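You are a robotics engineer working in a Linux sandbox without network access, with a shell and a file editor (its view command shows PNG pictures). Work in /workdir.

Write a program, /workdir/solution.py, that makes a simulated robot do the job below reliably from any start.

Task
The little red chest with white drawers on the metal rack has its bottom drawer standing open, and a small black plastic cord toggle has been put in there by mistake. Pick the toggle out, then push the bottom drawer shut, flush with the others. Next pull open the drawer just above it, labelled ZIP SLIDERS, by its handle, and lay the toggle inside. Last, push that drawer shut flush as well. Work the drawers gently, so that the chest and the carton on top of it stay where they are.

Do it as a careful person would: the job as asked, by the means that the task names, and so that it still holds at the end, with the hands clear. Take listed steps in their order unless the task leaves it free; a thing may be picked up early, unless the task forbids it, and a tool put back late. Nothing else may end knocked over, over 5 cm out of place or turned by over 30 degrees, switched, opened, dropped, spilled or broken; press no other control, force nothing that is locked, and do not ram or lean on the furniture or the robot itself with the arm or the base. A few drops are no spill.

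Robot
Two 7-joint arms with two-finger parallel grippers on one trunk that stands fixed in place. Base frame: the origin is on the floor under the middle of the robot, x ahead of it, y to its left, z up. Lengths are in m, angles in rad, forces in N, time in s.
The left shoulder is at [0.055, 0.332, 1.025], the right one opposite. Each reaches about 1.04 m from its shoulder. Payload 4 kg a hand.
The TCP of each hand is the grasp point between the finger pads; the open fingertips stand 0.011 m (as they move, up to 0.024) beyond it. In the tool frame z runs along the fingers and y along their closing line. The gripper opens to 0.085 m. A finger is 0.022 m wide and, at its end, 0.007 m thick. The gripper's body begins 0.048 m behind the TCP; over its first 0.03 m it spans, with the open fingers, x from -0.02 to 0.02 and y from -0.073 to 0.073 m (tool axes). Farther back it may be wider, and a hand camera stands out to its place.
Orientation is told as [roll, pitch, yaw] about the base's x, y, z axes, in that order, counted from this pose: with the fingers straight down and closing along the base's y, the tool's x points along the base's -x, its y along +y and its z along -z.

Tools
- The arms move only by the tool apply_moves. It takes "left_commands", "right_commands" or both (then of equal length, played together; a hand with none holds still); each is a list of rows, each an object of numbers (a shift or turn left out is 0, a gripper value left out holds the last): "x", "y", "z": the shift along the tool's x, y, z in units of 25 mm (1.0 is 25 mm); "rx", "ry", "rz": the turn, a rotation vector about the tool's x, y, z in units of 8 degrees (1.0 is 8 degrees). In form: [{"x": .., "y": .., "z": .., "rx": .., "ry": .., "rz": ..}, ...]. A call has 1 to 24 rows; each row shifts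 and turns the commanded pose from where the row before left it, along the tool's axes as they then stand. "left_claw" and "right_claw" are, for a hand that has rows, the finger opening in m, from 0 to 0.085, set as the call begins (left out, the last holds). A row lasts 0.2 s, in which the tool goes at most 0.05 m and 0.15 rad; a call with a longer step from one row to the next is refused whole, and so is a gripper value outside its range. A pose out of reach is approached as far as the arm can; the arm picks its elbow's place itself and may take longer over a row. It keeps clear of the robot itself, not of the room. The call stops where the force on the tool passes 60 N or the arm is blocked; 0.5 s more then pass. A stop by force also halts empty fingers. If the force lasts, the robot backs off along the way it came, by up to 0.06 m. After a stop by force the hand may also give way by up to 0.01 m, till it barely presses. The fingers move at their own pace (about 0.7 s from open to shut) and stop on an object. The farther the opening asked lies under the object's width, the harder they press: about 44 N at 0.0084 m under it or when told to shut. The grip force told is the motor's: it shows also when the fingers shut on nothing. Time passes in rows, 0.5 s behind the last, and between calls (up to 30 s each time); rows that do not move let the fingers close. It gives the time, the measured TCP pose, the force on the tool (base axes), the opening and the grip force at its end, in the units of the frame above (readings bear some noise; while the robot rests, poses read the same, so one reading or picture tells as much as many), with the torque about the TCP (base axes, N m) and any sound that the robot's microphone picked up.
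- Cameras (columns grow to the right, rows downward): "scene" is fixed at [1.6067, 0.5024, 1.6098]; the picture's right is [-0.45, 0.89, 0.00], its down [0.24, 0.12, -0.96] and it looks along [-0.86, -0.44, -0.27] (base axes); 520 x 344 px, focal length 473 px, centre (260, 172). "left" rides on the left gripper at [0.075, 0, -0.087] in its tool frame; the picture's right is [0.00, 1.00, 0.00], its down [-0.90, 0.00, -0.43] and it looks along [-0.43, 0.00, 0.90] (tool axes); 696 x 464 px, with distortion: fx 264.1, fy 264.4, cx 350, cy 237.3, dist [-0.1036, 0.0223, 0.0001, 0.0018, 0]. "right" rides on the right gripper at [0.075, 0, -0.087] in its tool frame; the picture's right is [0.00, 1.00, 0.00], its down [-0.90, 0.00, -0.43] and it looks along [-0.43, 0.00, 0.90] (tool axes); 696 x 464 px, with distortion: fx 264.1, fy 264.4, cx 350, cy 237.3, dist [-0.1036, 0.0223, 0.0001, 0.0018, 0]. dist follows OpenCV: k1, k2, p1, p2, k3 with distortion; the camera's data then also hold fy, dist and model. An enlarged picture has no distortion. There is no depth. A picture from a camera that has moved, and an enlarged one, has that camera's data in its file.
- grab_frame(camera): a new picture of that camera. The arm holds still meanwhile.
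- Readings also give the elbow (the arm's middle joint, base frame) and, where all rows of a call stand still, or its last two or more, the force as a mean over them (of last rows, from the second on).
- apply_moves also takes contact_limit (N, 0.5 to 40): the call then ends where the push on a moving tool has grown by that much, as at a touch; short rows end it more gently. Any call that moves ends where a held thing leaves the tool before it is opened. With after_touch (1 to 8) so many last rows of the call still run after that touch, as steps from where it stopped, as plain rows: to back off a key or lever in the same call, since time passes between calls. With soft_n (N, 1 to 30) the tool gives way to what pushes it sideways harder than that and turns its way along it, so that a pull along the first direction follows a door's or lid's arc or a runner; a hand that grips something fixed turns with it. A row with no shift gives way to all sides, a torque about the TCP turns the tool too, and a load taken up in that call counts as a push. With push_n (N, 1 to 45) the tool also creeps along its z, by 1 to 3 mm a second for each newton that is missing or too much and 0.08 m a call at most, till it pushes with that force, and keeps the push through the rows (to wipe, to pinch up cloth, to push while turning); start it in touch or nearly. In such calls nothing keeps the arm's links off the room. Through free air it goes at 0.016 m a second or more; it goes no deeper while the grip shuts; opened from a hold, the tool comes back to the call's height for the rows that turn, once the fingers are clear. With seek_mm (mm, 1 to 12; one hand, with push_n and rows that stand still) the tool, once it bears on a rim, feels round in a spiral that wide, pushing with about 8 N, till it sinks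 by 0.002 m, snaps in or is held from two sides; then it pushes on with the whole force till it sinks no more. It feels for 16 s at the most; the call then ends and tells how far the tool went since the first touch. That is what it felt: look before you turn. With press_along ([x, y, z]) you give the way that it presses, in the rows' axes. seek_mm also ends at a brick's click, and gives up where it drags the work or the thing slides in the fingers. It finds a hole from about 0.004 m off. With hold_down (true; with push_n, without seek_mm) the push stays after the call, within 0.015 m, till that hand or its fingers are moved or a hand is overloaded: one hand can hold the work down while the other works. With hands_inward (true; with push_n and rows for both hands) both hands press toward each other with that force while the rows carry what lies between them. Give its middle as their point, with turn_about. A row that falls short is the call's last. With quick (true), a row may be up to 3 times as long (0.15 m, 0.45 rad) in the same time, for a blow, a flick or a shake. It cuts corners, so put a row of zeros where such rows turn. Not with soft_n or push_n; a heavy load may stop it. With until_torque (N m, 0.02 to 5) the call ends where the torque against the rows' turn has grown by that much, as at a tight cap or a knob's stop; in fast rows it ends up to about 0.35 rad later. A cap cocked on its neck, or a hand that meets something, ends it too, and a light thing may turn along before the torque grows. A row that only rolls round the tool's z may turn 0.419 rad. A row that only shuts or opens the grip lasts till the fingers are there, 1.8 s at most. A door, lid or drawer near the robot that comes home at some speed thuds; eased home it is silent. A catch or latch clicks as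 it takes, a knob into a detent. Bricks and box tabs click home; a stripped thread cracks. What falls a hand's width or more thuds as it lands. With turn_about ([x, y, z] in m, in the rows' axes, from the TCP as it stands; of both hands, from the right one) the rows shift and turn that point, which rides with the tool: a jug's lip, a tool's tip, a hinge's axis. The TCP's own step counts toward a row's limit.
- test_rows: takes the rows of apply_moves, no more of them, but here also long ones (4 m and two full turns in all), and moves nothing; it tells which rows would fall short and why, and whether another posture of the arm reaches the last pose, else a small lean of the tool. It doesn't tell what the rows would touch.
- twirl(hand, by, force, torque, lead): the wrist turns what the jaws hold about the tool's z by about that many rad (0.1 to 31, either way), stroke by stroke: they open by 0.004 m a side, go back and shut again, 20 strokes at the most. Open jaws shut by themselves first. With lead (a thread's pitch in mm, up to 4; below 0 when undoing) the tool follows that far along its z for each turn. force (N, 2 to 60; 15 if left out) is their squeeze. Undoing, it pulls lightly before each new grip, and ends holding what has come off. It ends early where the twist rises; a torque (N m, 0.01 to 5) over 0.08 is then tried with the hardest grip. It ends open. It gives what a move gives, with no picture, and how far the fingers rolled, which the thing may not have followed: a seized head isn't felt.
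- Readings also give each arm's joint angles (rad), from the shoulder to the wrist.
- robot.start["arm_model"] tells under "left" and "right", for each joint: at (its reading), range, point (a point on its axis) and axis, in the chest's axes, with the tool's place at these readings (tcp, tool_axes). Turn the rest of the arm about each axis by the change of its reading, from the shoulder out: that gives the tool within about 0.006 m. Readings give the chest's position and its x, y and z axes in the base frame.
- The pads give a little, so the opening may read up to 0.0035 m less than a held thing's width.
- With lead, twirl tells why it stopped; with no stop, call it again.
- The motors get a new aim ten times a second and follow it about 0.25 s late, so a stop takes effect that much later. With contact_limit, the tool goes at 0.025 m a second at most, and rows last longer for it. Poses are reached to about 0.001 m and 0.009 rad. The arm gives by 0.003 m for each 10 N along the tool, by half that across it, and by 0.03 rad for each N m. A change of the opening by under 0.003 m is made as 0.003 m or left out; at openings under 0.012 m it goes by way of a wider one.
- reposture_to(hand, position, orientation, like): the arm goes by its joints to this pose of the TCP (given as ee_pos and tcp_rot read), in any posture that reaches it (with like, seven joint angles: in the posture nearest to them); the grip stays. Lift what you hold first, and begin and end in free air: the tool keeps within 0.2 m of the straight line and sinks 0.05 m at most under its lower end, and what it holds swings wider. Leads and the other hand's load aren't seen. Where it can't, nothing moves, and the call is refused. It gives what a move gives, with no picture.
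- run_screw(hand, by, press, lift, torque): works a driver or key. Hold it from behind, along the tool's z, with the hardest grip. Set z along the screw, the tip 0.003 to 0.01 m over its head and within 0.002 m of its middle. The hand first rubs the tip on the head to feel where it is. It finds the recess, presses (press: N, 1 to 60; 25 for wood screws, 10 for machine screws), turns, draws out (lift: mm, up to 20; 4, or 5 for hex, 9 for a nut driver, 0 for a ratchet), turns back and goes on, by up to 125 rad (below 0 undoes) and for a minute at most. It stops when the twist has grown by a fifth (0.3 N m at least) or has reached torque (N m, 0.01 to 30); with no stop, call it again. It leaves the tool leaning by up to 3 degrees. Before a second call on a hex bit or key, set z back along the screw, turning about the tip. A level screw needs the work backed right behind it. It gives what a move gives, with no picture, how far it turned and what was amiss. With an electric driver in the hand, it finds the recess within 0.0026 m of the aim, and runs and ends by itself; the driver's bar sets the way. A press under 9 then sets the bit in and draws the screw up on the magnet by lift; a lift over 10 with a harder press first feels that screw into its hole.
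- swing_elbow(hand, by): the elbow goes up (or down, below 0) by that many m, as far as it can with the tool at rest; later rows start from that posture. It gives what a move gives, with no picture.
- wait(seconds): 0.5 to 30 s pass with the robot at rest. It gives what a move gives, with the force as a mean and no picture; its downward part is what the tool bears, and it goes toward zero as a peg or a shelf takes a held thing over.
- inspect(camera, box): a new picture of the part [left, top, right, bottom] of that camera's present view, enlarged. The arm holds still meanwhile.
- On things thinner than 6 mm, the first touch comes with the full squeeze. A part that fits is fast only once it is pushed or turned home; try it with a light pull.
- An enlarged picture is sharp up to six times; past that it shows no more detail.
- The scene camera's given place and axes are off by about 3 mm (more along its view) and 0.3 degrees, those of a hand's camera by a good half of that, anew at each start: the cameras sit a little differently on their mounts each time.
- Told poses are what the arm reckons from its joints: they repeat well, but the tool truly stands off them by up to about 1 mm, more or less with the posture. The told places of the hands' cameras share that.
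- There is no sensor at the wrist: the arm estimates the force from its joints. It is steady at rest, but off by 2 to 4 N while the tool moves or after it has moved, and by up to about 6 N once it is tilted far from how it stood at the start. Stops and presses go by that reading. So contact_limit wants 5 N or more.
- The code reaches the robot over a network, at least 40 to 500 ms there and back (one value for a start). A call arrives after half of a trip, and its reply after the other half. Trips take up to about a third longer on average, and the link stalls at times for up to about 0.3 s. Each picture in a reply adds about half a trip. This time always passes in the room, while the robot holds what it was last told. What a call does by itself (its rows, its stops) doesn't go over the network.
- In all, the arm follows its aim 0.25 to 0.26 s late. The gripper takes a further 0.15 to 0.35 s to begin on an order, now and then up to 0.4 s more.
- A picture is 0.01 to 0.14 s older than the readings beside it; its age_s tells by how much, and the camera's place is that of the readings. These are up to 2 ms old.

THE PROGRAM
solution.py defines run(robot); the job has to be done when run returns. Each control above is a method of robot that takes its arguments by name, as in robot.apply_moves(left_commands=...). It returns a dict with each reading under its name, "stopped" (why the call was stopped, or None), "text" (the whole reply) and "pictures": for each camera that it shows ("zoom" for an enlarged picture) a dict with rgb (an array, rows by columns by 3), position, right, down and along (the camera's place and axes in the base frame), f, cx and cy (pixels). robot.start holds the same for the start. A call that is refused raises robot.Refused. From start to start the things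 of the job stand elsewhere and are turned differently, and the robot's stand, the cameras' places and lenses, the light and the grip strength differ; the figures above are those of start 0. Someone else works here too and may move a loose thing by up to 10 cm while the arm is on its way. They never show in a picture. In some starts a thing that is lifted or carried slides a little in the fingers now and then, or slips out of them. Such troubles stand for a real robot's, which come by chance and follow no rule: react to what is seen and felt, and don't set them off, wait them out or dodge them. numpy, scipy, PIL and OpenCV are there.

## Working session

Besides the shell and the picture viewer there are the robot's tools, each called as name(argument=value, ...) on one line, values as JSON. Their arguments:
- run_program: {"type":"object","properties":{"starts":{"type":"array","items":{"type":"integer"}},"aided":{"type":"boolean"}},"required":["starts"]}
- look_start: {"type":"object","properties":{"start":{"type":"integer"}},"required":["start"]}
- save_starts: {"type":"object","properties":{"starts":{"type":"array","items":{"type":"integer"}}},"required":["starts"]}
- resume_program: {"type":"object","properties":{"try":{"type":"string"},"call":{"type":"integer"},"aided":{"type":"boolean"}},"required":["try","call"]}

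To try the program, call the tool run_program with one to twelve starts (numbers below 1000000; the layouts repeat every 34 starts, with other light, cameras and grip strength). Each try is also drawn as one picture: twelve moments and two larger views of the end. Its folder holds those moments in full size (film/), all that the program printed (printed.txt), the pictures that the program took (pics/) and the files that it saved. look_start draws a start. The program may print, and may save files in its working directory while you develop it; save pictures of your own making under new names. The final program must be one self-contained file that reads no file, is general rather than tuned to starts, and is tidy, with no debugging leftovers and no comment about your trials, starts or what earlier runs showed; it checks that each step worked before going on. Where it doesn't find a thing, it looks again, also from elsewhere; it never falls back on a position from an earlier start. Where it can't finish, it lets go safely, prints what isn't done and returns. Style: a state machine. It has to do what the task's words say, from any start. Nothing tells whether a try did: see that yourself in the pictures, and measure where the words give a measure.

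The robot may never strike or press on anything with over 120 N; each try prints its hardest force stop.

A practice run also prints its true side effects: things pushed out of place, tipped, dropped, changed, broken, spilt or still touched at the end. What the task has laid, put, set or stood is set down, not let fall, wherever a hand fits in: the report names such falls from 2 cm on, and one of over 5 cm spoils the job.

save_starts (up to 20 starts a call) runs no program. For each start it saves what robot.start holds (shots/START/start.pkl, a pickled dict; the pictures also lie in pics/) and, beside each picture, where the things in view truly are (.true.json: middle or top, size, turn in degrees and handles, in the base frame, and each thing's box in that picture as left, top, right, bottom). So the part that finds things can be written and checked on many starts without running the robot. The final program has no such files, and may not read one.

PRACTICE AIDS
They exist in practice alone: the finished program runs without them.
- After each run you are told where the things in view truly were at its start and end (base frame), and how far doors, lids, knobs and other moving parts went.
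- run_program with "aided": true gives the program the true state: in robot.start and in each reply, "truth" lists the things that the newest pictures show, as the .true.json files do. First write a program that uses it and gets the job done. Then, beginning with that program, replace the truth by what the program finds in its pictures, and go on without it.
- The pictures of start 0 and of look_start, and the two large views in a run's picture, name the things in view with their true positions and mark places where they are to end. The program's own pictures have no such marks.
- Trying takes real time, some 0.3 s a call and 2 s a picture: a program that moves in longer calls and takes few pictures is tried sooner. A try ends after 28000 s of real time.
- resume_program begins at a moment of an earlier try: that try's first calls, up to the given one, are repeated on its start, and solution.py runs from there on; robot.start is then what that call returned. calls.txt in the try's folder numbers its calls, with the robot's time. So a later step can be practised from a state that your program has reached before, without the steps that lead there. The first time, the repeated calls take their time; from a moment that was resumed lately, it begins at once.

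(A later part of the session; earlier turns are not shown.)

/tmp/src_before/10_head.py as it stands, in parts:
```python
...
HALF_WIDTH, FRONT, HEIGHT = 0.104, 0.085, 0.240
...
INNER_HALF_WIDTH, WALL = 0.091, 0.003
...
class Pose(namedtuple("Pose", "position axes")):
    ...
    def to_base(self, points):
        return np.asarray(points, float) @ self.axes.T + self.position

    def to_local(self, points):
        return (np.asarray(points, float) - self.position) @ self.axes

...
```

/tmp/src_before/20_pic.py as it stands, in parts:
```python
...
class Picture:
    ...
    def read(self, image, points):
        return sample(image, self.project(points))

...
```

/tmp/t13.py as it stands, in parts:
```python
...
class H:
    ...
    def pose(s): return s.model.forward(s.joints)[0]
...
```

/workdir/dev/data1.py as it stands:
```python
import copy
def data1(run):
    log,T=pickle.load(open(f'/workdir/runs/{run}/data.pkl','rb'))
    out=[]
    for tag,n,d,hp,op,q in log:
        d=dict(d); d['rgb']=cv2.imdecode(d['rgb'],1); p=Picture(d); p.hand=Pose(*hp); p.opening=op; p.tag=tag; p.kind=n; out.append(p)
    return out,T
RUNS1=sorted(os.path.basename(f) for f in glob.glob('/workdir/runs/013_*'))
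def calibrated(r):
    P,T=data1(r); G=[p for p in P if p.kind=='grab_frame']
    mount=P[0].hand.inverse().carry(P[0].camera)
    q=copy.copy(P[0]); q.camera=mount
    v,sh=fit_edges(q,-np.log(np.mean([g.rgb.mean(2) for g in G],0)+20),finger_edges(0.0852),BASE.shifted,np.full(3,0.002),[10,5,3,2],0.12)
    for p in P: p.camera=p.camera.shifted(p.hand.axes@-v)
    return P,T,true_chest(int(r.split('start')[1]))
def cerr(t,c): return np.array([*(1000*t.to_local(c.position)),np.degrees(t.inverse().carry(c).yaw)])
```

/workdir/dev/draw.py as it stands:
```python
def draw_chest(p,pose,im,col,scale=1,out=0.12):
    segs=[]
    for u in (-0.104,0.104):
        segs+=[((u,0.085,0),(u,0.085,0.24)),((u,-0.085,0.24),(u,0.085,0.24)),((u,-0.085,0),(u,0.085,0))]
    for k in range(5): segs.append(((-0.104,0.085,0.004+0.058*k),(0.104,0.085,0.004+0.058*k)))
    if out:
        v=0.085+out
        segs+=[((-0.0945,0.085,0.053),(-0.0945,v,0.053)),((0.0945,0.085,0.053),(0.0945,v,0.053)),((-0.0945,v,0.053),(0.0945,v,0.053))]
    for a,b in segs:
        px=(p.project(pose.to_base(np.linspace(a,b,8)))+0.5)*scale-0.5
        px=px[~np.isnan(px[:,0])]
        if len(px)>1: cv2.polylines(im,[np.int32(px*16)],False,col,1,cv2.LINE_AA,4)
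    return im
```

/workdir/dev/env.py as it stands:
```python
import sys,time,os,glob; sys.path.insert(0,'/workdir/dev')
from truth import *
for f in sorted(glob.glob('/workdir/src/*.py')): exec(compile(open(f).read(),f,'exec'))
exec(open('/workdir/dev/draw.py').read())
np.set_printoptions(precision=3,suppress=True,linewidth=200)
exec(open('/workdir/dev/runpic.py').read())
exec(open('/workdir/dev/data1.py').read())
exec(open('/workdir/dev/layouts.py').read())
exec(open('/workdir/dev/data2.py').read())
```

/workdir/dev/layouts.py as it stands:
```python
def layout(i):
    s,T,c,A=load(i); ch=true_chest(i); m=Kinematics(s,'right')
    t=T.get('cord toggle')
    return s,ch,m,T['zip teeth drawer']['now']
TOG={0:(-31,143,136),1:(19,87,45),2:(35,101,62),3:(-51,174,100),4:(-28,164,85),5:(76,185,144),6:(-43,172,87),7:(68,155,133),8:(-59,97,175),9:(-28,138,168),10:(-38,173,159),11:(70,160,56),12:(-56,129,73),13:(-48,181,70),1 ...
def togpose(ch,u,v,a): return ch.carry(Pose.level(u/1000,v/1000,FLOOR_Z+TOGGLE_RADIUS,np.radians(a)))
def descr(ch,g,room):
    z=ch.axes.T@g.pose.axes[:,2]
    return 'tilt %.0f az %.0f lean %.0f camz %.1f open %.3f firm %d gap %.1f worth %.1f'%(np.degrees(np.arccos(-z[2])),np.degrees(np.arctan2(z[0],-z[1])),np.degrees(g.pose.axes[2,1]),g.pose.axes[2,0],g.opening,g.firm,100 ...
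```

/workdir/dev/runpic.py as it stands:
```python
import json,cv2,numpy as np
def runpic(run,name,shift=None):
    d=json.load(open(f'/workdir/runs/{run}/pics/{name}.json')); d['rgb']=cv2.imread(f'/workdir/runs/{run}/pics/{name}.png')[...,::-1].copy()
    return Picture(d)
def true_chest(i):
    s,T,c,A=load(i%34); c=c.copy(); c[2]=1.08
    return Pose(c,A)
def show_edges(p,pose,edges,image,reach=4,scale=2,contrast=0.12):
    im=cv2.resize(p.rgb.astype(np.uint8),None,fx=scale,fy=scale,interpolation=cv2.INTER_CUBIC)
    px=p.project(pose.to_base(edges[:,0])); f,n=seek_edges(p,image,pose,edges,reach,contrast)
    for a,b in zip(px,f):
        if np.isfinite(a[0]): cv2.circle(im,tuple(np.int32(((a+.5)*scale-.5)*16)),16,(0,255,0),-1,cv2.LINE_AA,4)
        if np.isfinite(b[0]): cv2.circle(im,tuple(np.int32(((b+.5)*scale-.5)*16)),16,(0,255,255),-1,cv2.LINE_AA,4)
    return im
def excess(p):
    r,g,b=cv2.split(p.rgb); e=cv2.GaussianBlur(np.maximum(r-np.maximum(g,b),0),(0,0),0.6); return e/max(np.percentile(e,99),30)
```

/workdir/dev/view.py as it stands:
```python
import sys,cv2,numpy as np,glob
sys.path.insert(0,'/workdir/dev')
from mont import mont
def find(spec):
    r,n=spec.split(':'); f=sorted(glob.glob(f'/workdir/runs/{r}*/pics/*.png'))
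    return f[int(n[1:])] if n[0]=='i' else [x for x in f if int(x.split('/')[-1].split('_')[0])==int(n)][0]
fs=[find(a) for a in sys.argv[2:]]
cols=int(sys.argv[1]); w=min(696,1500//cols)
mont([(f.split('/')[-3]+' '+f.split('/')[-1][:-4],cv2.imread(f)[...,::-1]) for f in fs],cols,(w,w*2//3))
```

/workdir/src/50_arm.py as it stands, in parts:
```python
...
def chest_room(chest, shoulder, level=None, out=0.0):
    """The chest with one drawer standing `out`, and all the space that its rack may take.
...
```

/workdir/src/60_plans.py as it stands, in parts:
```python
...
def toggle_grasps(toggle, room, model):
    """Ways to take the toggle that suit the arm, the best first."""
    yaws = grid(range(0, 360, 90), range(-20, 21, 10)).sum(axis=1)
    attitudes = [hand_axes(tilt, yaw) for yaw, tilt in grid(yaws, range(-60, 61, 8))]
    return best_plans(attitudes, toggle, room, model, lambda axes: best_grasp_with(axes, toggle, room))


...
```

run_program(starts=[8,40,43,0,4,15,16,17,18,19,20,22], aided=true)

```text
start 8: the program ran to its end; ended at 292 s after 159 calls; force stops 0; side effects: none; picture: runs/029_start8/film.png
truly, at the start (base frame, m): cord toggle middle [0.65, -0.433, 1.099], turned -95.0 degrees; zip teeth drawer middle [0.709, -0.404, 1.102], slid to 0.12 (shut 0.0, open 0.128); zip sliders drawer middle [0.709, -0.524, 1.16], slid to 0.0 (shut 0.0, open 0.128); cut bundle middle [0.23, -0.505, 1.125], turned -95.0 degrees; cut bundle middle [0.23, -0.505, 1.095], turned -90.0 degrees; pattern block middle [0.41, -0.595, 1.19], turned -180.0 degrees
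truly, at the end (base frame, m): zip teeth drawer middle [0.709, -0.524, 1.102], slid to 0.0 (shut 0.0, open 0.128); zip sliders drawer middle [0.709, -0.524, 1.16], slid to 0.0 (shut 0.0, open 0.128); zip ends drawer middle [0.709, -0.524, 1.218], slid to 0.0 (shut 0.0, open 0.128); zip pullers drawer middle [0.709, -0.524, 1.276], slid to 0.0 (shut 0.0, open 0.128); little chest middle [0.709, -0.53, 1.2], turned -180.0 degrees; sealed carton middle [0.699, -0.53, 1.37], turned -180.0 degrees; pattern block middle [0.41, -0.595, 1.19], turned -180.0 degrees
truly, parts that move: zip teeth drawer slides from 0 (shut) to 128 (open) mm: 120 at the start, -0 to 120.1 on the way, 0 at the end; zip sliders drawer slides from 0 (shut) to 128 (open) mm: 0 at the start, 0 to 117 on the way, 0 at the end; zip pullers drawer slides from 0 (shut) to 128 (open) mm: 0 at the start, 0 to 0 on the way, 0 at the end; zip ends drawer slides from 0 (shut) to 128 (open) mm: 0 at the start, 0 to 0 on the way, 0 at the end
Done: the toggle lies in the ZIP SLIDERS drawer, and both drawers are shut.
cfrDcfrTLfSOfrTLfS cpu 21

start 40: the program ran to its end; ended at 318 s after 144 calls; force stops 0; side effects: none; picture: runs/029_start40/film.png
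truly, at the start (base frame, m): cord toggle middle [0.557, -0.419, 1.099], turned -3.0 degrees; zip teeth drawer middle [0.6, -0.465, 1.102], slid to 0.12 (shut 0.0, open 0.128); zip sliders drawer middle [0.6, -0.585, 1.16], slid to 0.0 (shut 0.0, open 0.128); cut bundle middle [0.18, -0.505, 1.125], turned -95.0 degrees; pattern block middle [0.36, -0.595, 1.19], turned -180.0 degrees; cut bundle middle [0.18, -0.505, 1.095], turned -90.0 degrees; zip pullers drawer middle [0.6, -0.585, 1.276], slid to 0.0 (shut 0.0, open 0.128); zip ends drawer middle [0.6, -0.585, 1.218], slid to 0.0 (shut 0.0, open 0.128); sealed carton middle [0.59, -0.591, 1.37], turned -180.0 degrees; little chest middle [0.6, -0.591, 1.2], turned -180.0 degrees
truly, at the end (base frame, m): cord toggle middle [0.601, -0.565, 1.157], turned 26.0 degrees; zip teeth drawer middle [0.601, -0.584, 1.102], slid to 0.0 (shut 0.0, open 0.128); zip sliders drawer middle [0.601, -0.584, 1.16], slid to 0.0 (shut 0.0, open 0.128); zip ends drawer middle [0.601, -0.584, 1.218], slid to 0.0 (shut 0.0, open 0.128); zip pullers drawer middle [0.601, -0.584, 1.276], slid to 0.0 (shut 0.0, open 0.128); little chest middle [0.601, -0.59, 1.2], turned 180.0 degrees; sealed carton middle [0.59, -0.59, 1.37], turned 180.0 degrees; pattern block middle [0.36, -0.595, 1.19], turned -180.0 degrees; cut bundle middle [0.18, -0.505, 1.125], turned -95.0 degrees; cut bundle middle [0.18, -0.505, 1.095], turned -90.0 degrees; bag of cords middle [0.561, -0.558, 1.61], turned -180.0 degrees; label basket middle [0.6, -0.635, 0.92], turned -180.0 degrees
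truly, parts that move: zip teeth drawer slides from 0 (shut) to 128 (open) mm: 120 at the start, -0 to 120 on the way, 0 at the end; zip sliders drawer slides from 0 (shut) to 128 (open) mm: 0 at the start, 0 to 116.1 on the way, 0 at the end; zip pullers drawer slides from 0 (shut) to 128 (open) mm: 0 at the start, 0 to 0 on the way, 0 at the end; zip ends drawer slides from 0 (shut) to 128 (open) mm: 0 at the start, 0 to 0 on the way, 0 at the end
Done: the toggle lies in the ZIP SLIDERS drawer, and both drawers are shut.
cfrTLfSOfrTLfS cpu 14 no rim #19; no rim #122

start 43: the program ran to its end; ended at 303 s after 140 calls; force stops 0; side effects: none; picture: runs/029_start43/film.png
truly, at the start (base frame, m): cord toggle middle [0.565, -0.392, 1.099], turned 78.0 degrees; zip teeth drawer middle [0.593, -0.404, 1.102], slid to 0.12 (shut 0.0, open 0.128); zip sliders drawer middle [0.593, -0.524, 1.16], slid to 0.0 (shut 0.0, open 0.128); pattern block middle [0.31, -0.595, 1.19], turned -180.0 degrees; cut bundle middle [0.13, -0.505, 1.125], turned -95.0 degrees; cut bundle middle [0.13, -0.505, 1.095], turned -90.0 degrees; zip pullers drawer middle [0.593, -0.524, 1.276], slid to 0.0 (shut 0.0, open 0.128); zip ends drawer middle [0.593, -0.524, 1.218], slid to 0.0 (shut 0.0, open 0.128); sealed carton middle [0.583, -0.53, 1.37], turned -180.0 degrees; little chest middle [0.593, -0.53, 1.2], turned -180.0 degrees; bag of cords middle [0.51, -0.558, 1.61], turned -180.0 degrees
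truly, at the end (base frame, m): cord toggle middle [0.591, -0.503, 1.157], turned 110.0 degrees; zip teeth drawer middle [0.593, -0.523, 1.102], slid to 0.0 (shut 0.0, open 0.128); zip sliders drawer middle [0.593, -0.523, 1.16], slid to 0.0 (shut 0.0, open 0.128); zip ends drawer middle [0.593, -0.523, 1.218], slid to 0.0 (shut 0.0, open 0.128); zip pullers drawer middle [0.593, -0.523, 1.276], slid to 0.0 (shut 0.0, open 0.128); little chest middle [0.593, -0.529, 1.2], turned -180.0 degrees; sealed carton middle [0.583, -0.529, 1.37], turned -180.0 degrees; pattern block middle [0.31, -0.595, 1.19], turned -180.0 degrees
truly, parts that move: zip teeth drawer slides from 0 (shut) to 128 (open) mm: 120 at the start, -0 to 120 on the way, 0 at the end; zip sliders drawer slides from 0 (shut) to 128 (open) mm: 0 at the start, 0 to 116.9 on the way, 0 at the end; zip pullers drawer slides from 0 (shut) to 128 (open) mm: 0 at the start, 0 to 0 on the way, 0 at the end; zip ends drawer slides from 0 (shut) to 128 (open) mm: 0 at the start, 0 to 0 on the way, 0 at the end
Done: the toggle lies in the ZIP SLIDERS drawer, and both drawers are shut.
cfrTLfSOfrTLfS cpu 17 #61 heard: thud; #136 heard: thud

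start 0: the program ran to its end; ended at 405 s after 171 calls; force stops 0; side effects: none; picture: runs/029_start0/film.png
truly, at the start (base frame, m): cord toggle middle [0.582, -0.387, 1.099], turned -134.0 degrees; zip teeth drawer middle [0.613, -0.404, 1.102], slid to 0.12 (shut 0.0, open 0.128); zip sliders drawer middle [0.613, -0.524, 1.16], slid to 0.0 (shut 0.0, open 0.128); pattern block middle [0.31, -0.595, 1.19], turned -180.0 degrees; cut bundle middle [0.13, -0.505, 1.125], turned -95.0 degrees; cut bundle middle [0.13, -0.505, 1.095], turned -90.0 degrees; zip pullers drawer middle [0.613, -0.524, 1.276], slid to 0.0 (shut 0.0, open 0.128); zip ends drawer middle [0.613, -0.524, 1.218], slid to 0.0 (shut 0.0, open 0.128); sealed carton middle [0.603, -0.53, 1.37], turned -180.0 degrees; little chest middle [0.613, -0.53, 1.2], turned -180.0 degrees; bag of cords middle [0.511, -0.558, 1.61], turned -180.0 degrees
truly, at the end (base frame, m): cord toggle middle [0.613, -0.517, 1.157], turned -140.0 degrees; zip teeth drawer middle [0.613, -0.524, 1.102], slid to 0.0 (shut 0.0, open 0.128); zip sliders drawer middle [0.613, -0.524, 1.16], slid to 0.0 (shut 0.0, open 0.128); zip ends drawer middle [0.613, -0.524, 1.218], slid to 0.0 (shut 0.0, open 0.128); zip pullers drawer middle [0.613, -0.524, 1.276], slid to 0.0 (shut 0.0, open 0.128); little chest middle [0.613, -0.53, 1.2], turned -180.0 degrees; sealed carton middle [0.604, -0.53, 1.37], turned -180.0 degrees; pattern block middle [0.31, -0.595, 1.19], turned -180.0 degrees
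truly, parts that move: zip teeth drawer slides from 0 (shut) to 128 (open) mm: 120 at the start, -0 to 120 on the way, 0 at the end; zip sliders drawer slides from 0 (shut) to 128 (open) mm: 0 at the start, 0 to 117.3 on the way, 0 at the end; zip pullers drawer slides from 0 (shut) to 128 (open) mm: 0 at the start, 0 to 0 on the way, 0 at the end; zip ends drawer slides from 0 (shut) to 128 (open) mm: 0 at the start, 0 to 0 on the way, 0 at the end
Done: the toggle lies in the ZIP SLIDERS drawer, and both drawers are shut.
cfrTLfSOfrTfrTLfS cpu 16 #164 heard: thud

start 4: the program ran to its end; ended at 264 s after 146 calls; force stops 0; side effects: none; picture: runs/029_start4/film.png
truly, at the start (base frame, m): cord toggle middle [0.433, -0.366, 1.099], turned -5.0 degrees; zip teeth drawer middle [0.461, -0.404, 1.102], slid to 0.12 (shut 0.0, open 0.128); zip sliders drawer middle [0.461, -0.524, 1.16], slid to 0.0 (shut 0.0, open 0.128); pattern block middle [0.26, -0.595, 1.19], turned -180.0 degrees; zip pullers drawer middle [0.461, -0.524, 1.276], slid to 0.0 (shut 0.0, open 0.128); zip ends drawer middle [0.461, -0.524, 1.218], slid to 0.0 (shut 0.0, open 0.128); sealed carton middle [0.451, -0.53, 1.37], turned -180.0 degrees; little chest middle [0.461, -0.53, 1.2], turned -180.0 degrees; cut bundle middle [0.08, -0.505, 1.125], turned -95.0 degrees; cut bundle middle [0.08, -0.505, 1.095], turned -90.0 degrees; bag of cords middle [0.461, -0.558, 1.61], turned -180.0 degrees
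truly, at the end (base frame, m): cord toggle middle [0.463, -0.503, 1.157], turned 20.0 degrees; zip teeth drawer middle [0.462, -0.524, 1.102], slid to 0.0 (shut 0.0, open 0.128); zip sliders drawer middle [0.462, -0.524, 1.16], slid to 0.0 (shut 0.0, open 0.128); zip ends drawer middle [0.462, -0.524, 1.218], slid to 0.0 (shut 0.0, open 0.128); zip pullers drawer middle [0.462, -0.524, 1.276], slid to 0.0 (shut 0.0, open 0.128); little chest middle [0.462, -0.53, 1.2], turned -180.0 degrees; sealed carton middle [0.452, -0.53, 1.37], turned -180.0 degrees; pattern block middle [0.26, -0.595, 1.19], turned -180.0 degrees; cut bundle middle [0.08, -0.505, 1.125], turned -95.0 degrees; cut bundle middle [0.08, -0.505, 1.095], turned -90.0 degrees
truly, parts that move: zip teeth drawer slides from 0 (shut) to 128 (open) mm: 120 at the start, -0 to 120 on the way, 0 at the end; zip sliders drawer slides from 0 (shut) to 128 (open) mm: 0 at the start, 0 to 115.1 on the way, 0 at the end; zip pullers drawer slides from 0 (shut) to 128 (open) mm: 0 at the start, 0 to 0 on the way, 0 at the end; zip ends drawer slides from 0 (shut) to 128 (open) mm: 0 at the start, 0 to 0 on the way, 0 at the end
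Done: the toggle lies in the ZIP SLIDERS drawer, and both drawers are shut.
cfrTLfSOfrTLfS cpu 16

start 15: the program ran to its end; ended at 182 s after 154 calls; force stops 0; side effects: none; picture: runs/029_start15/film.png
truly, at the start (base frame, m): cord toggle middle [0.676, -0.479, 1.099], turned 62.0 degrees; zip teeth drawer middle [0.6, -0.491, 1.102], slid to 0.12 (shut 0.0, open 0.128); zip sliders drawer middle [0.6, -0.611, 1.16], slid to 0.0 (shut 0.0, open 0.128); cut bundle middle [0.18, -0.555, 1.125], turned -95.0 degrees; cut bundle middle [0.18, -0.555, 1.095], turned -90.0 degrees; pattern block middle [0.36, -0.645, 1.19], turned -180.0 degrees; zip pullers drawer middle [0.6, -0.611, 1.276], slid to 0.0 (shut 0.0, open 0.128); zip ends drawer middle [0.6, -0.611, 1.218], slid to 0.0 (shut 0.0, open 0.128); sealed carton middle [0.59, -0.617, 1.37], turned -180.0 degrees; little chest middle [0.6, -0.617, 1.2], turned -180.0 degrees
truly, at the end (base frame, m): zip sliders drawer middle [0.6, -0.493, 1.16], slid to 0.1181 (shut 0.0, open 0.128); red chest top [0.6, -0.495, 1.151], turned -180.0 degrees; zip ends drawer middle [0.6, -0.611, 1.218], slid to 0.0 (shut 0.0, open 0.128); little chest middle [0.6, -0.617, 1.2], turned -180.0 degrees; zip pullers drawer middle [0.6, -0.611, 1.276], slid to 0.0 (shut 0.0, open 0.128); sealed carton middle [0.59, -0.617, 1.37], turned -180.0 degrees; pattern block middle [0.36, -0.645, 1.19], turned -180.0 degrees; cut bundle middle [0.18, -0.555, 1.125], turned -95.0 degrees; cut bundle middle [0.18, -0.555, 1.095], turned -90.0 degrees; label basket middle [0.6, -0.685, 0.92], turned -180.0 degrees
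truly, parts that move: zip teeth drawer slides from 0 (shut) to 128 (open) mm: 120 at the start, -0 to 120 on the way, 0 at the end; zip sliders drawer slides from 0 (shut) to 128 (open) mm: 0 at the start, 0 to 118.1 on the way, 118.1 at the end; zip pullers drawer slides from 0 (shut) to 128 (open) mm: 0 at the start, 0 to 0 on the way, 0 at the end; zip ends drawer slides from 0 (shut) to 128 (open) mm: 0 at the start, 0 to 0 on the way, 0 at the end
Stopped: the toggle is neither in the open drawer nor on the table. Not done: lay the toggle in it; shut the ZIP SLIDERS drawer.
cfSOf cpu 19

start 16: the program ran to its end; ended at 384 s after 178 calls; force stops 0; side effects: none; picture: runs/029_start16/film.png
truly, at the start (base frame, m): cord toggle middle [0.521, -0.418, 1.099], turned 91.0 degrees; zip teeth drawer middle [0.55, -0.479, 1.102], slid to 0.12 (shut 0.0, open 0.128); zip sliders drawer middle [0.55, -0.599, 1.16], slid to 0.0 (shut 0.0, open 0.128); cut bundle middle [0.13, -0.505, 1.125], turned -95.0 degrees; pattern block middle [0.31, -0.595, 1.19], turned -180.0 degrees; cut bundle middle [0.13, -0.505, 1.095], turned -90.0 degrees; zip pullers drawer middle [0.55, -0.599, 1.276], slid to 0.0 (shut 0.0, open 0.128); zip ends drawer middle [0.55, -0.599, 1.218], slid to 0.0 (shut 0.0, open 0.128); little chest middle [0.55, -0.605, 1.2], turned -180.0 degrees; bag of cords middle [0.51, -0.558, 1.61], turned -180.0 degrees
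truly, at the end (base frame, m): cord toggle middle [0.551, -0.583, 1.157], turned 101.0 degrees; zip teeth drawer middle [0.551, -0.601, 1.102], slid to 0.0 (shut 0.0, open 0.128); zip sliders drawer middle [0.551, -0.601, 1.16], slid to 0.0 (shut 0.0, open 0.128); zip ends drawer middle [0.551, -0.601, 1.218], slid to 0.0 (shut 0.0, open 0.128); zip pullers drawer middle [0.551, -0.601, 1.276], slid to 0.0 (shut 0.0, open 0.128); little chest middle [0.551, -0.608, 1.2], turned -180.0 degrees; pattern block middle [0.31, -0.595, 1.19], turned -180.0 degrees; cut bundle middle [0.13, -0.505, 1.125], turned -95.0 degrees; cut bundle middle [0.13, -0.505, 1.095], turned -90.0 degrees; label basket middle [0.55, -0.635, 0.92], turned -180.0 degrees; bag of cords middle [0.51, -0.558, 1.61], turned -180.0 degrees
truly, parts that move: zip teeth drawer slides from 0 (shut) to 128 (open) mm: 120 at the start, -0 to 120 on the way, 0 at the end; zip sliders drawer slides from 0 (shut) to 128 (open) mm: 0 at the start, 0 to 117.9 on the way, 0 at the end; zip pullers drawer slides from 0 (shut) to 128 (open) mm: 0 at the start, 0 to 0 on the way, 0 at the end; zip ends drawer slides from 0 (shut) to 128 (open) mm: 0 at the start, 0 to 0 on the way, 0 at the end
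Done: the toggle lies in the ZIP SLIDERS drawer, and both drawers are shut.
cfrDcfrTLfSOfrTLfS cpu 26

start 17: the program ran to its end; ended at 300 s after 145 calls; force stops 0; side effects: none; picture: runs/029_start17/film.png
truly, at the start (base frame, m): cord toggle middle [0.092, -0.615, 1.099], turned -67.0 degrees; zip teeth drawer middle [0.109, -0.669, 1.102], slid to 0.12 (shut 0.0, open 0.128); zip sliders drawer middle [0.024, -0.754, 1.16], slid to 0.0 (shut 0.0, open 0.128); zip pullers drawer middle [0.024, -0.754, 1.276], slid to 0.0 (shut 0.0, open 0.128); zip ends drawer middle [0.024, -0.754, 1.218], slid to 0.0 (shut 0.0, open 0.128); little chest middle [0.02, -0.758, 1.2], turned 135.0 degrees; sealed carton middle [0.013, -0.751, 1.37], turned 135.0 degrees; pattern block middle [-0.166, -0.605, 1.19], turned 135.0 degrees; bag of cords middle [0.001, -0.72, 1.61], turned 135.0 degrees; label box middle [0.165, -1.023, 1.175], turned 135.0 degrees; label basket middle [-0.025, -0.803, 0.92], turned 135.0 degrees
truly, at the end (base frame, m): cord toggle middle [0.037, -0.742, 1.157], turned -52.0 degrees; zip teeth drawer middle [0.023, -0.754, 1.102], slid to 0.0 (shut 0.0, open 0.128); zip sliders drawer middle [0.023, -0.754, 1.16], slid to 0.0 (shut 0.0, open 0.128); zip ends drawer middle [0.023, -0.754, 1.218], slid to 0.0 (shut 0.0, open 0.128); zip pullers drawer middle [0.023, -0.754, 1.276], slid to 0.0 (shut 0.0, open 0.128); little chest middle [0.018, -0.759, 1.2], turned 136.0 degrees; sealed carton middle [0.012, -0.752, 1.37], turned 136.0 degrees; pattern block middle [-0.166, -0.605, 1.19], turned 135.0 degrees; cut bundle middle [-0.23, -0.414, 1.125], turned -140.0 degrees; cut bundle middle [-0.23, -0.414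, 1.095], turned -135.0 degrees; bag of cords middle [0.001, -0.72, 1.61], turned 135.0 degrees; label basket middle [-0.025, -0.803, 0.92], turned 135.0 degrees
truly, parts that move: zip teeth drawer slides from 0 (shut) to 128 (open) mm: 120 at the start, -0 to 120 on the way, 0 at the end; zip sliders drawer slides from 0 (shut) to 128 (open) mm: 0 at the start, 0 to 117.2 on the way, 0 at the end; zip pullers drawer slides from 0 (shut) to 128 (open) mm: 0 at the start, 0 to 0 on the way, 0 at the end; zip ends drawer slides from 0 (shut) to 128 (open) mm: 0 at the start, 0 to 0 on the way, 0 at the end
Done: the toggle lies in the ZIP SLIDERS drawer, and both drawers are shut.
cfrTLfSOfrTLfS cpu 16 #66 heard: thud

start 18: the program ran to its end; ended at 332 s after 180 calls; force stops 0; side effects: none; picture: runs/029_start18/film.png
truly, at the start (base frame, m): cord toggle middle [0.482, -0.456, 1.099], turned 34.0 degrees; zip teeth drawer middle [0.55, -0.477, 1.102], slid to 0.12 (shut 0.0, open 0.128); zip sliders drawer middle [0.55, -0.597, 1.16], slid to 0.0 (shut 0.0, open 0.128); pattern block middle [0.31, -0.595, 1.19], turned -180.0 degrees; cut bundle middle [0.13, -0.505, 1.125], turned -95.0 degrees; cut bundle middle [0.13, -0.505, 1.095], turned -90.0 degrees; zip pullers drawer middle [0.55, -0.597, 1.276], slid to 0.0 (shut 0.0, open 0.128); zip ends drawer middle [0.55, -0.597, 1.218], slid to 0.0 (shut 0.0, open 0.128); sealed carton middle [0.54, -0.603, 1.37], turned -180.0 degrees; little chest middle [0.55, -0.603, 1.2], turned -180.0 degrees; bag of cords middle [0.51, -0.558, 1.61], turned -180.0 degrees
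truly, at the end (base frame, m): cord toggle middle [0.549, -0.578, 1.157], turned 10.0 degrees; zip teeth drawer middle [0.55, -0.598, 1.102], slid to 0.0 (shut 0.0, open 0.128); zip sliders drawer middle [0.55, -0.598, 1.16], slid to 0.0 (shut 0.0, open 0.128); zip ends drawer middle [0.55, -0.598, 1.218], slid to 0.0 (shut 0.0, open 0.128); zip pullers drawer middle [0.55, -0.598, 1.276], slid to 0.0 (shut 0.0, open 0.128); little chest middle [0.55, -0.604, 1.2], turned -180.0 degrees; sealed carton middle [0.54, -0.604, 1.37], turned -180.0 degrees; pattern block middle [0.31, -0.595, 1.19], turned -180.0 degrees; cut bundle middle [0.13, -0.505, 1.125], turned -95.0 degrees; cut bundle middle [0.13, -0.505, 1.095], turned -90.0 degrees; label basket middle [0.55, -0.635, 0.92], turned -180.0 degrees; bag of cords middle [0.51, -0.558, 1.61], turned -180.0 degrees
truly, parts that move: zip teeth drawer slides from 0 (shut) to 128 (open) mm: 120 at the start, -0 to 120 on the way, 0 at the end; zip sliders drawer slides from 0 (shut) to 128 (open) mm: 0 at the start, 0 to 117.5 on the way, 0 at the end; zip pullers drawer slides from 0 (shut) to 128 (open) mm: 0 at the start, 0 to 0 on the way, 0 at the end; zip ends drawer slides from 0 (shut) to 128 (open) mm: 0 at the start, 0 to 0 on the way, 0 at the end
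Done: the toggle lies in the ZIP SLIDERS drawer, and both drawers are shut.
cfrDcfrTLfSOfrTLfS cpu 29 #100 heard: thud

start 19: the program ran to its end; ended at 127 s after 70 calls; force stops 0; side effects: red chest tipped; trim carton tipped; red chest was pushed out of place; trim carton was pushed out of place; red chest is still touched; trim carton is still touched; picture: runs/029_start19/film.png
truly, at the start (base frame, m): zip teeth drawer middle [0.115, -0.615, 1.102], slid to 0.12 (shut 0.0, open 0.128); zip sliders drawer middle [0.03, -0.7, 1.16], slid to 0.0 (shut 0.0, open 0.128); zip pullers drawer middle [0.03, -0.7, 1.276], slid to 0.0 (shut 0.0, open 0.128); zip ends drawer middle [0.03, -0.7, 1.218], slid to 0.0 (shut 0.0, open 0.128); sealed carton middle [0.018, -0.697, 1.37], turned 135.0 degrees; little chest middle [0.025, -0.704, 1.2], turned 135.0 degrees
truly, at the end (base frame, m): zip teeth drawer middle [0.311, -0.517, 0.795], slid to 0.1133 (shut 0.0, open 0.128); zip sliders drawer middle [0.206, -0.578, 0.758], slid to -0.0 (shut 0.0, open 0.128); zip ends drawer middle [0.156, -0.564, 0.785], slid to -0.0 (shut 0.0, open 0.128); zip pullers drawer middle [0.107, -0.551, 0.812], slid to -0.0 (shut 0.0, open 0.128); little chest middle [0.169, -0.573, 0.773], turned 104.0 degrees
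truly, parts that move: zip teeth drawer slides from 0 (shut) to 128 (open) mm: 120 at the start, 113.3 to 126.9 on the way, 113.3 at the end; zip sliders drawer slides from 0 (shut) to 128 (open) mm: 0 at the start, 0 to 0 on the way, -0 at the end; zip pullers drawer slides from 0 (shut) to 128 (open) mm: 0 at the start, 0 to 0 on the way, -0 at the end; zip ends drawer slides from 0 (shut) to 128 (open) mm: 0 at the start, 0 to 0 on the way, -0 at the end
Stopped: cannot see how far the bottom drawer is out. Not done: shut the bottom drawer; open the ZIP SLIDERS drawer; lay the toggle in it; shut the ZIP SLIDERS drawer.
cfrTLfS cpu 12 #33 heard: thud, thud, thud; chest share 0.00 err [-6.7, -167.2, 0.2] yaw -8.61; chest share 0.00 err [-6.7, -167.2, 0.2] yaw -8.61; chest share 0.00 err [-6.7, -167.2, 0.2] yaw -8.61; chest share 0.00 err [-6.7, -167.2, 0.2] yaw -8.61; chest share 0.00 err [-6.7, -167.2, 0.2] yaw -8.61

start 20: the program ran to its end; ended at 270 s after 142 calls; force stops 0; side effects: none; picture: runs/029_start20/film.png
truly, at the start (base frame, m): cord toggle middle [0.586, -0.456, 1.099], turned 128.0 degrees; zip teeth drawer middle [0.55, -0.466, 1.102], slid to 0.12 (shut 0.0, open 0.128); zip sliders drawer middle [0.55, -0.586, 1.16], slid to 0.0 (shut 0.0, open 0.128); pattern block middle [0.31, -0.595, 1.19], turned -180.0 degrees; cut bundle middle [0.13, -0.505, 1.125], turned -95.0 degrees; cut bundle middle [0.13, -0.505, 1.095], turned -90.0 degrees; zip pullers drawer middle [0.55, -0.586, 1.276], slid to 0.0 (shut 0.0, open 0.128); zip ends drawer middle [0.55, -0.586, 1.218], slid to 0.0 (shut 0.0, open 0.128); sealed carton middle [0.54, -0.592, 1.37], turned -180.0 degrees; little chest middle [0.55, -0.592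, 1.2], turned -180.0 degrees
truly, at the end (base frame, m): cord toggle middle [0.55, -0.568, 1.157], turned 100.0 degrees; zip teeth drawer middle [0.55, -0.586, 1.102], slid to 0.0 (shut 0.0, open 0.128); zip sliders drawer middle [0.55, -0.586, 1.16], slid to 0.0 (shut 0.0, open 0.128); zip ends drawer middle [0.55, -0.586, 1.218], slid to 0.0 (shut 0.0, open 0.128); zip pullers drawer middle [0.55, -0.586, 1.276], slid to 0.0 (shut 0.0, open 0.128); little chest middle [0.55, -0.592, 1.2], turned -180.0 degrees; sealed carton middle [0.54, -0.592, 1.37], turned -180.0 degrees; pattern block middle [0.31, -0.595, 1.19], turned -180.0 degrees; cut bundle middle [0.13, -0.505, 1.125], turned -95.0 degrees; cut bundle middle [0.13, -0.505, 1.095], turned -90.0 degrees; label basket middle [0.55, -0.635, 0.92], turned -180.0 degrees
truly, parts that move: zip teeth drawer slides from 0 (shut) to 128 (open) mm: 120 at the start, -0 to 120 on the way, 0 at the end; zip sliders drawer slides from 0 (shut) to 128 (open) mm: 0 at the start, 0 to 117.1 on the way, 0 at the end; zip pullers drawer slides from 0 (shut) to 128 (open) mm: 0 at the start, 0 to 0 on the way, 0 at the end; zip ends drawer slides from 0 (shut) to 128 (open) mm: 0 at the start, 0 to 0 on the way, 0 at the end
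Done: the toggle lies in the ZIP SLIDERS drawer, and both drawers are shut.
cfrTLfSOfrTLfS cpu 12

start 22: the program ran to its end; ended at 268 s after 133 calls; force stops 0; side effects: none; picture: runs/029_start22/film.png
truly, at the start (base frame, m): cord toggle middle [0.615, -0.365, 1.099], turned 99.0 degrees; zip teeth drawer middle [0.545, -0.404, 1.102], slid to 0.12 (shut 0.0, open 0.128); zip sliders drawer middle [0.545, -0.524, 1.16], slid to 0.0 (shut 0.0, open 0.128); cut bundle middle [0.18, -0.505, 1.125], turned -95.0 degrees; cut bundle middle [0.18, -0.505, 1.095], turned -90.0 degrees; pattern block middle [0.36, -0.595, 1.19], turned -180.0 degrees; zip pullers drawer middle [0.545, -0.524, 1.276], slid to 0.0 (shut 0.0, open 0.128); zip ends drawer middle [0.545, -0.524, 1.218], slid to 0.0 (shut 0.0, open 0.128); sealed carton middle [0.534, -0.53, 1.37], turned 180.0 degrees; little chest middle [0.545, -0.531, 1.2], turned 180.0 degrees
truly, at the end (base frame, m): cord toggle middle [0.546, -0.502, 1.157], turned 10.0 degrees; zip teeth drawer middle [0.545, -0.524, 1.102], slid to 0.0 (shut 0.0, open 0.128); zip sliders drawer middle [0.545, -0.524, 1.16], slid to 0.0 (shut 0.0, open 0.128); zip ends drawer middle [0.545, -0.524, 1.218], slid to 0.0 (shut 0.0, open 0.128); zip pullers drawer middle [0.545, -0.524, 1.276], slid to 0.0 (shut 0.0, open 0.128); little chest middle [0.545, -0.53, 1.2], turned 180.0 degrees; sealed carton middle [0.534, -0.53, 1.37], turned 180.0 degrees; pattern block middle [0.36, -0.595, 1.19], turned -180.0 degrees; cut bundle middle [0.18, -0.505, 1.125], turned -95.0 degrees; cut bundle middle [0.18, -0.505, 1.095], turned -90.0 degrees
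truly, parts that move: zip teeth drawer slides from 0 (shut) to 128 (open) mm: 120 at the start, -0 to 120 on the way, 0 at the end; zip sliders drawer slides from 0 (shut) to 128 (open) mm: 0 at the start, 0 to 116.5 on the way, 0 at the end; zip pullers drawer slides from 0 (shut) to 128 (open) mm: 0 at the start, 0 to 0 on the way, 0 at the end; zip ends drawer slides from 0 (shut) to 128 (open) mm: 0 at the start, 0 to 0 on the way, 0 at the end
Done: the toggle lies in the ZIP SLIDERS drawer, and both drawers are shut.
cfrTLfSOfrTLfS cpu 16 repost#98 7.2s off 0.08
```

```bash
cd /workdir; echo "== 19"; grep -vE "^(t:|left_|right_)" runs/029_start19/log.txt | cut -c1-200 | head -50; sed -n 20,40p runs/029_start19/calls.txt; echo "== 15"; grep -vE "^(t:|left_|right_)" runs/029_start15/log.txt | cut -c1-200 | head -60
```

```text
== 19
find_table #0 t=0
make_room #0 t=0
    repost#1 3.1s off 0.02
      from [-1.86 -0.26 -1.46  1.57 -0.25  1.6  -2.74] like [-1.93 -0.17 -1.45  1.51 -0.69  1.02 -2.33] got [-1.95 -0.18 -1.46  1.5  -0.71  1.04 -2.32]
    repost#3 3.4s off 0.11
      from [-2.   -0.09 -1.43  1.44 -1.14  0.44 -1.91] like [-2.08 -0.   -1.44  1.38 -1.56 -0.38 -1.51] got [-1.97 -0.   -1.33  1.39 -1.54 -0.38 -1.54]
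find_chest #7 t=19
    repost#11 1.8s off 0.10
      from [-1.78 -0.61 -1.78  0.94  0.51  1.84 -1.61] like [-1.81 -0.98 -1.71  1.05  0.44  1.78 -1.42] got [-1.82 -0.94 -1.81  1.05  0.51  1.8  -1.48]
  search 2.83 err [-0.2, 4.0, 0.0] yaw 0.22
  chest share 0.94 err [1.0, -0.6, -0.0] yaw -0.77
look_at_chest #13 t=28
    repost#14 4.0s off 0.07
      from [-1.82 -0.94 -1.81  1.05  0.51  1.8  -1.48] like [-1.91 -0.91 -1.71  1.45  0.49  1.76 -1.64] got [-1.9  -0.95 -1.64  1.45  0.45  1.73 -1.58]
  chest share 0.98 err [1.3, 0.3, 0.8] yaw -0.77
  out 118.8 expected 128.0 true 0.12 
find_toggle #17 t=34
  rim err [0.2, 1.1, 0.2] yaw -0.20
  toggle none #21 at [23.0, -74.6, 6.0] true [72.9, 50.3, 5.8]
  toggle none #22 at [88.0, -8.6, 6.0] true [72.9, 50.3, 5.8]
  toggle #23 drawer [72.9, 50.5] 177 err [-0.0, 0.3, 0.2] -2 tilt 0
reach_for_toggle #23 t=39
  plan tilt 20 az 77 xz -0.3 yz 0.0 open 0.030 gap 7.4 firm True eye [0.5, 0.7, -0.6]
take_toggle #28 t=56
  shut to 19.1
    short#31 [0.6, -0.1, -2.6] 0.006 [-2.39 -0.42 -0.76  1.83 -0.49  1.35 -2.47]
lay_toggle #32 t=67
    repost#33 5.6s off 0.01
      from [-2.37 -0.42 -0.72  1.64 -0.48  1.52 -2.56] like [-2.15 -0.68 -1.22  1.67 -0.81  1.32 -2.54] got [-2.15 -0.68 -1.22  1.67 -0.81  1.32 -2.54]
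    #33 heard: thud, thud, thud
find_toggle #34 t=75
    repost#39 2.6s off 0.08
      from [-2.09 -0.5  -1.89  1.79 -0.73  1.03 -1.14] like [-2.16 -0.42 -2.12  1.85 -0.62  0.87 -0.62] got [-2.11 -0.45 -2.03  1.85 -0.67  0.9  -0.57]
    repost#40 2.7s off 0.09
      from [-2.11 -0.45 -2.03  1.85 -0.67  0.9  -0.57] like [-2.19 -0.38 -2.27  1.91 -0.55  0.75 -0.05] got [-2.14 -0.41 -2.18  1.9  -0.61  0.78  0.  ]
    repost#41 2.7s off 0.09
      from [-2.14 -0.41 -2.18  1.9  -0.61  0.78  0.  ] like [-2.23 -0.34 -2.42  1.96 -0.49  0.62  0.51] got [-2.17 -0.36 -2.33  1.96 -0.55  0.64  0.58]
  toggle none #43 at [-90.0, 115.0, 6.0] true [-240.7, 466.1, -53.0]
  toggle none #44 at [144.0, 67.0, 6.0] true [-240.7, 466.1, -53.0]
  toggle none #45 at [64.0, 180.0, 6.0] true [-240.7, 466.1, -53.0]
  toggle none #46 at [102.0, 163.0, 6.0] true [-240.7, 466.1, -53.0]
  toggle none #49 at [149.0, 120.0, 6.0] true [-240.7, 466.1, -53.0]
  toggle none #50 at [120.0, 159.0, 6.0] true [-240.7, 466.1, -53.0]
  toggle none #51 at [217.0, 55.0, 6.0] true [-240.7, 466.1, -53.0]
  toggle none #52 at [-134.0, 184.0, 6.0] true [-240.7, 466.1, -53.0]
  toggle none #55 at [-42.0, 210.0, 6.0] true [-240.7, 466.1, -53.0]
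  toggle #56 table [219.3, -44.0] 134 err [460.0, -510.1, 59.0] -7 tilt 133
shut_drawer #56 t=103
    repost#58 2.4s off 0.10
      from [-1.76 -0.15 -2.28  1.96 -0.23  0.75  0.28] like [-1.82 -0.33 -2.11  1.94 -0.05  0.98 -0.24] got [-1.76 -0.36 -2.01  1.94 -0.1   0.99 -0.18]
20 39.6 s grab_frame
21 40.2 s inspect
22 40.8 s inspect
23 41.4 s inspect
24 46.4 s apply_moves
25 48.0 s reposture_to
26 50.2 s reposture_to
27 52.4 s reposture_to
28 55.6 s apply_moves
29 57.4 s apply_moves
30 63.6 s apply_moves
31 65.0 s apply_moves
32 66.8 s apply_moves
33 72.4 s reposture_to
34 75.3 s reposture_to
35 77.7 s apply_moves
36 80.4 s reposture_to
37 82.7 s reposture_to
38 85.0 s reposture_to
39 87.6 s reposture_to
40 90.3 s reposture_to
== 15
find_table #0 t=0
make_room #0 t=0
find_chest #3 t=8
  search 3.32 err [0.4, 0.6, 0.0] yaw -1.81
  chest share 0.98 err [1.6, -0.8, -0.1] yaw 0.59
look_at_chest #8 t=14
  chest share 0.93 err [1.5, -0.6, -0.1] yaw 0.59
  out 120.1 expected 128.0 true 0.12 
find_toggle #11 t=17
  rim err [0.8, 0.7, -0.5] yaw 0.19
  toggle none #15 at [0.0, 53.0, 6.0] true [75.4, -8.0, 6.5]
  toggle none #16 at [16.0, -75.0, 6.0] true [75.4, -8.0, 6.5]
  toggle none #17 at [86.0, -10.0, 6.0] true [75.4, -8.0, 6.5]
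  toggle none #18 at [54.0, -87.0, 6.0] true [75.4, -8.0, 6.5]
  rim err [0.6, 0.7, -0.6] yaw 0.09
  toggle none #21 at [63.0, 48.0, 6.0] true [75.5, -7.8, 6.6]
  toggle none #22 at [15.0, -81.0, 6.0] true [75.5, -7.8, 6.6]
  toggle none #23 at [88.0, -11.0, 6.0] true [75.5, -7.8, 6.6]
  toggle none #24 at [-28.0, -90.0, 6.0] true [75.5, -7.8, 6.6]
  rim err [0.3, 0.9, 0.3] yaw 0.22
  toggle none #27 at [88.0, -9.0, 6.0] true [75.9, -8.2, 5.7]
  toggle none #28 at [88.0, 28.0, 6.0] true [75.9, -8.2, 5.7]
  toggle none #29 at [-30.0, -89.0, 6.0] true [75.9, -8.2, 5.7]
  toggle none #30 at [88.0, -53.0, 6.0] true [75.9, -8.2, 5.7]
  rim err [0.9, 1.0, -0.2] yaw 0.23
  toggle none #33 at [61.0, 32.0, 6.0] true [75.3, -8.4, 6.2]
  toggle none #34 at [7.0, -88.0, 6.0] true [75.3, -8.4, 6.2]
  toggle none #35 at [88.0, -11.0, 6.0] true [75.3, -8.4, 6.2]
  toggle none #36 at [85.0, 28.0, 6.0] true [75.3, -8.4, 6.2]
  rim err [0.2, 1.1, 0.0] yaw 0.03
  toggle none #39 at [-29.0, 53.0, 6.0] true [75.8, -8.1, 6.0]
  toggle none #40 at [88.0, -11.0, 6.0] true [75.8, -8.1, 6.0]
  toggle none #41 at [-88.0, 53.0, 6.0] true [75.8, -8.1, 6.0]
  toggle none #42 at [88.0, 53.0, 6.0] true [75.8, -8.1, 6.0]
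    repost#43 5.2s off 0.01
      from [-2.64 -0.56 -2.07  0.91 -0.18  1.77 -1.15] like [-2.41 -0.59 -2.23  1.07 -0.3   1.47 -0.63] got [-2.42 -0.6  -2.24  1.06 -0.29  1.48 -0.63]
  toggle none #47 at [-115.0, 92.0, 6.0] true [-573.3, 480.8, 349.0]
  toggle none #48 at [87.0, 142.0, 6.0] true [-573.3, 480.8, 349.0]
  toggle none #49 at [142.0, 93.0, 6.0] true [-573.3, 480.8, 349.0]
  toggle none #50 at [59.0, 176.0, 6.0] true [-573.3, 480.8, 349.0]
  toggle none #53 at [-219.0, 299.0, 6.0] true [-573.3, 480.8, 349.0]
  toggle none #54 at [-96.0, 104.0, 6.0] true [-573.3, 480.8, 349.0]
  toggle none #55 at [165.0, 30.0, 6.0] true [-573.3, 480.8, 349.0]
  toggle none #56 at [141.0, 149.0, 6.0] true [-573.3, 480.8, 349.0]
  toggle none #59 at [-71.0, 124.0, 6.0] true [-573.3, 480.8, 349.0]
  toggle none #60 at [-107.0, 183.0, 6.0] true [-573.3, 480.8, 349.0]
  toggle none #61 at [-46.0, 210.0, 6.0] true [-573.3, 480.8, 349.0]
  toggle none #62 at [220.0, -23.0, 6.0] true [-573.3, 480.8, 349.0]
  toggle none #65 at [168.0, 60.0, 6.0] true [-573.3, 480.8, 349.0]
  toggle #66 table [103.8, 173.3] 123 err [677.1, -307.5, -343.0] -68 tilt 0
shut_drawer #66 t=62
    repost#68 2.6s off 0.10
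      from [-2.21 -0.34 -2.51  1.68 -0.73  0.92  1.17] like [-2.18 -0.48 -2.38  1.57 -0.5   1.06  0.61] got [-2.12 -0.5  -2.29  1.57 -0.56  1.09  0.66]
    repost#72 2.6s off 0.08
      from [-2.06 -0.92 -1.94  1.24  0.15  1.48 -1.  ] like [-2.05 -1.03 -1.89  1.13  0.44  1.62 -1.6 ] got [-2.04 -1.07 -1.8   1.13  0.38  1.6  -1.55]
  chest share 0.97 err [1.3, -0.1, -0.2] yaw 0.03
  out 119.7 expected 120.1 true 0.12 
  drive 117.3 F [-2.6 -1.6  1.2]
  chest share 0.92 err [0.9, -0.2, -0.8] yaw 0.03
  out 4.3 expected 5.2 true 0.0049 
```

View /workdir/runs/029_start19/film.png

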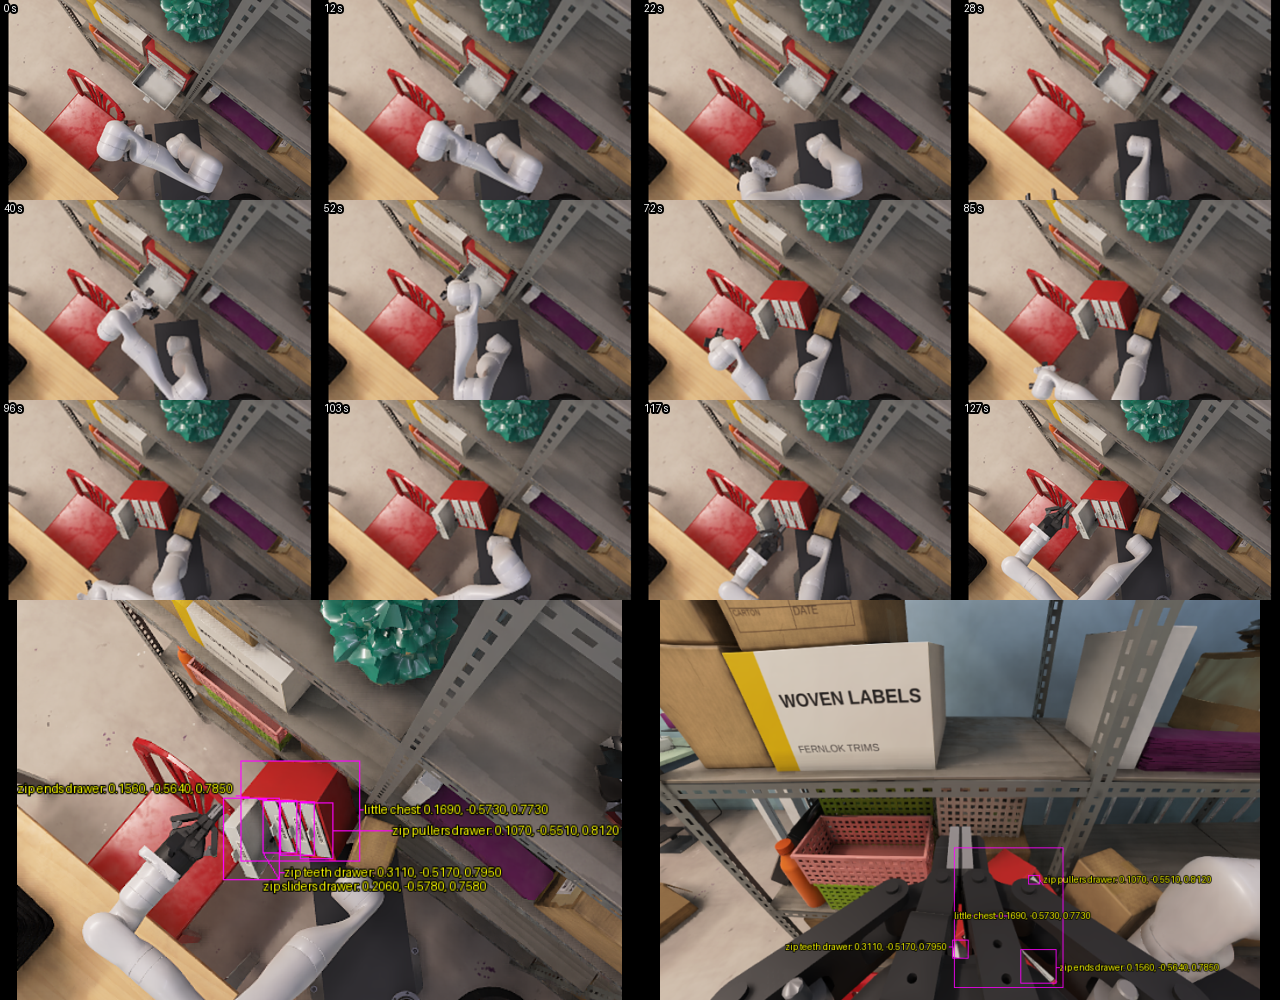

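```bash
cd /workdir; cat > /tmp/t16.py <<'E'
exec(open('/workdir/dev/env.py').read())
s,ch,m,out=layout(19); out=0.1188
room=chest_room(ch,m.shoulder,0,out); tg=togpose(ch,72.9,85+59.4+50.5,177)
for g in toggle_grasps(tg,room,m)[:4]:
    pads=ch.to_local(g.pose.to_base([(0,-g.opening/2,0.02),(0,g.opening/2,0.02)]))
    print(descr(ch,g,room),'pad v',(1000*pads[:,1]).round(1),'wall',1000*(FRONT+out-WALL),1000*(FRONT+out))
E
python /tmp/t16.py; ls runs/029_start15/pics | grep png | sed -n 4,45p | tr '\n' ' '; python dev/view.py 3 029_start15:i7 029_start15:i10 029_start15:i12 029_start15:i15 029_start15:i17 029_start15:i18
```

```text
tilt 12 az 77 lean 0 camz -0.2 open 0.030 firm 1 gap 7.9 worth 5.4 pad v [185.  214.3] wall 200.8 203.8
tilt 12 az 77 lean 0 camz 0.2 open 0.030 firm 1 gap 7.9 worth 5.4 pad v [214.3 185. ] wall 200.8 203.8
tilt 12 az 87 lean 0 camz -0.2 open 0.026 firm 1 gap 6.4 worth 5.3 pad v [186.9 212.8] wall 200.8 203.8
tilt 12 az 87 lean 0 camz 0.2 open 0.026 firm 1 gap 6.4 worth 5.3 pad v [212.8 186.9] wall 200.8 203.8
009_right.png 010_zoom.png 013_right.png 014_zoom.png 017_right.png 019_zoom.png 020_zoom.png 021_zoom.png 022_zoom.png 024_right.png 025_zoom.png 026_zoom.png 027_zoom.png 029_zoom.png 031_right.png 032_zoom.png 033_zoom.png 034_zoom.png 035_zoom.png 038_right.png 039_zoom.png 040_zoom.png 041_zoom.png 042_zoom.png 044_right.png 045_zoom.png 046_zoom.png 048_zoom.png 049_zoom.png 054_right.png 055_zoom.png 056_zoom.png 057_zoom.png 058_zoom.png 061_right.png 062_zoom.png 063_zoom.png 064_zoom.png 065_zoom.png 067_right.png 068_zoom.png 070_zoom.png 
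```

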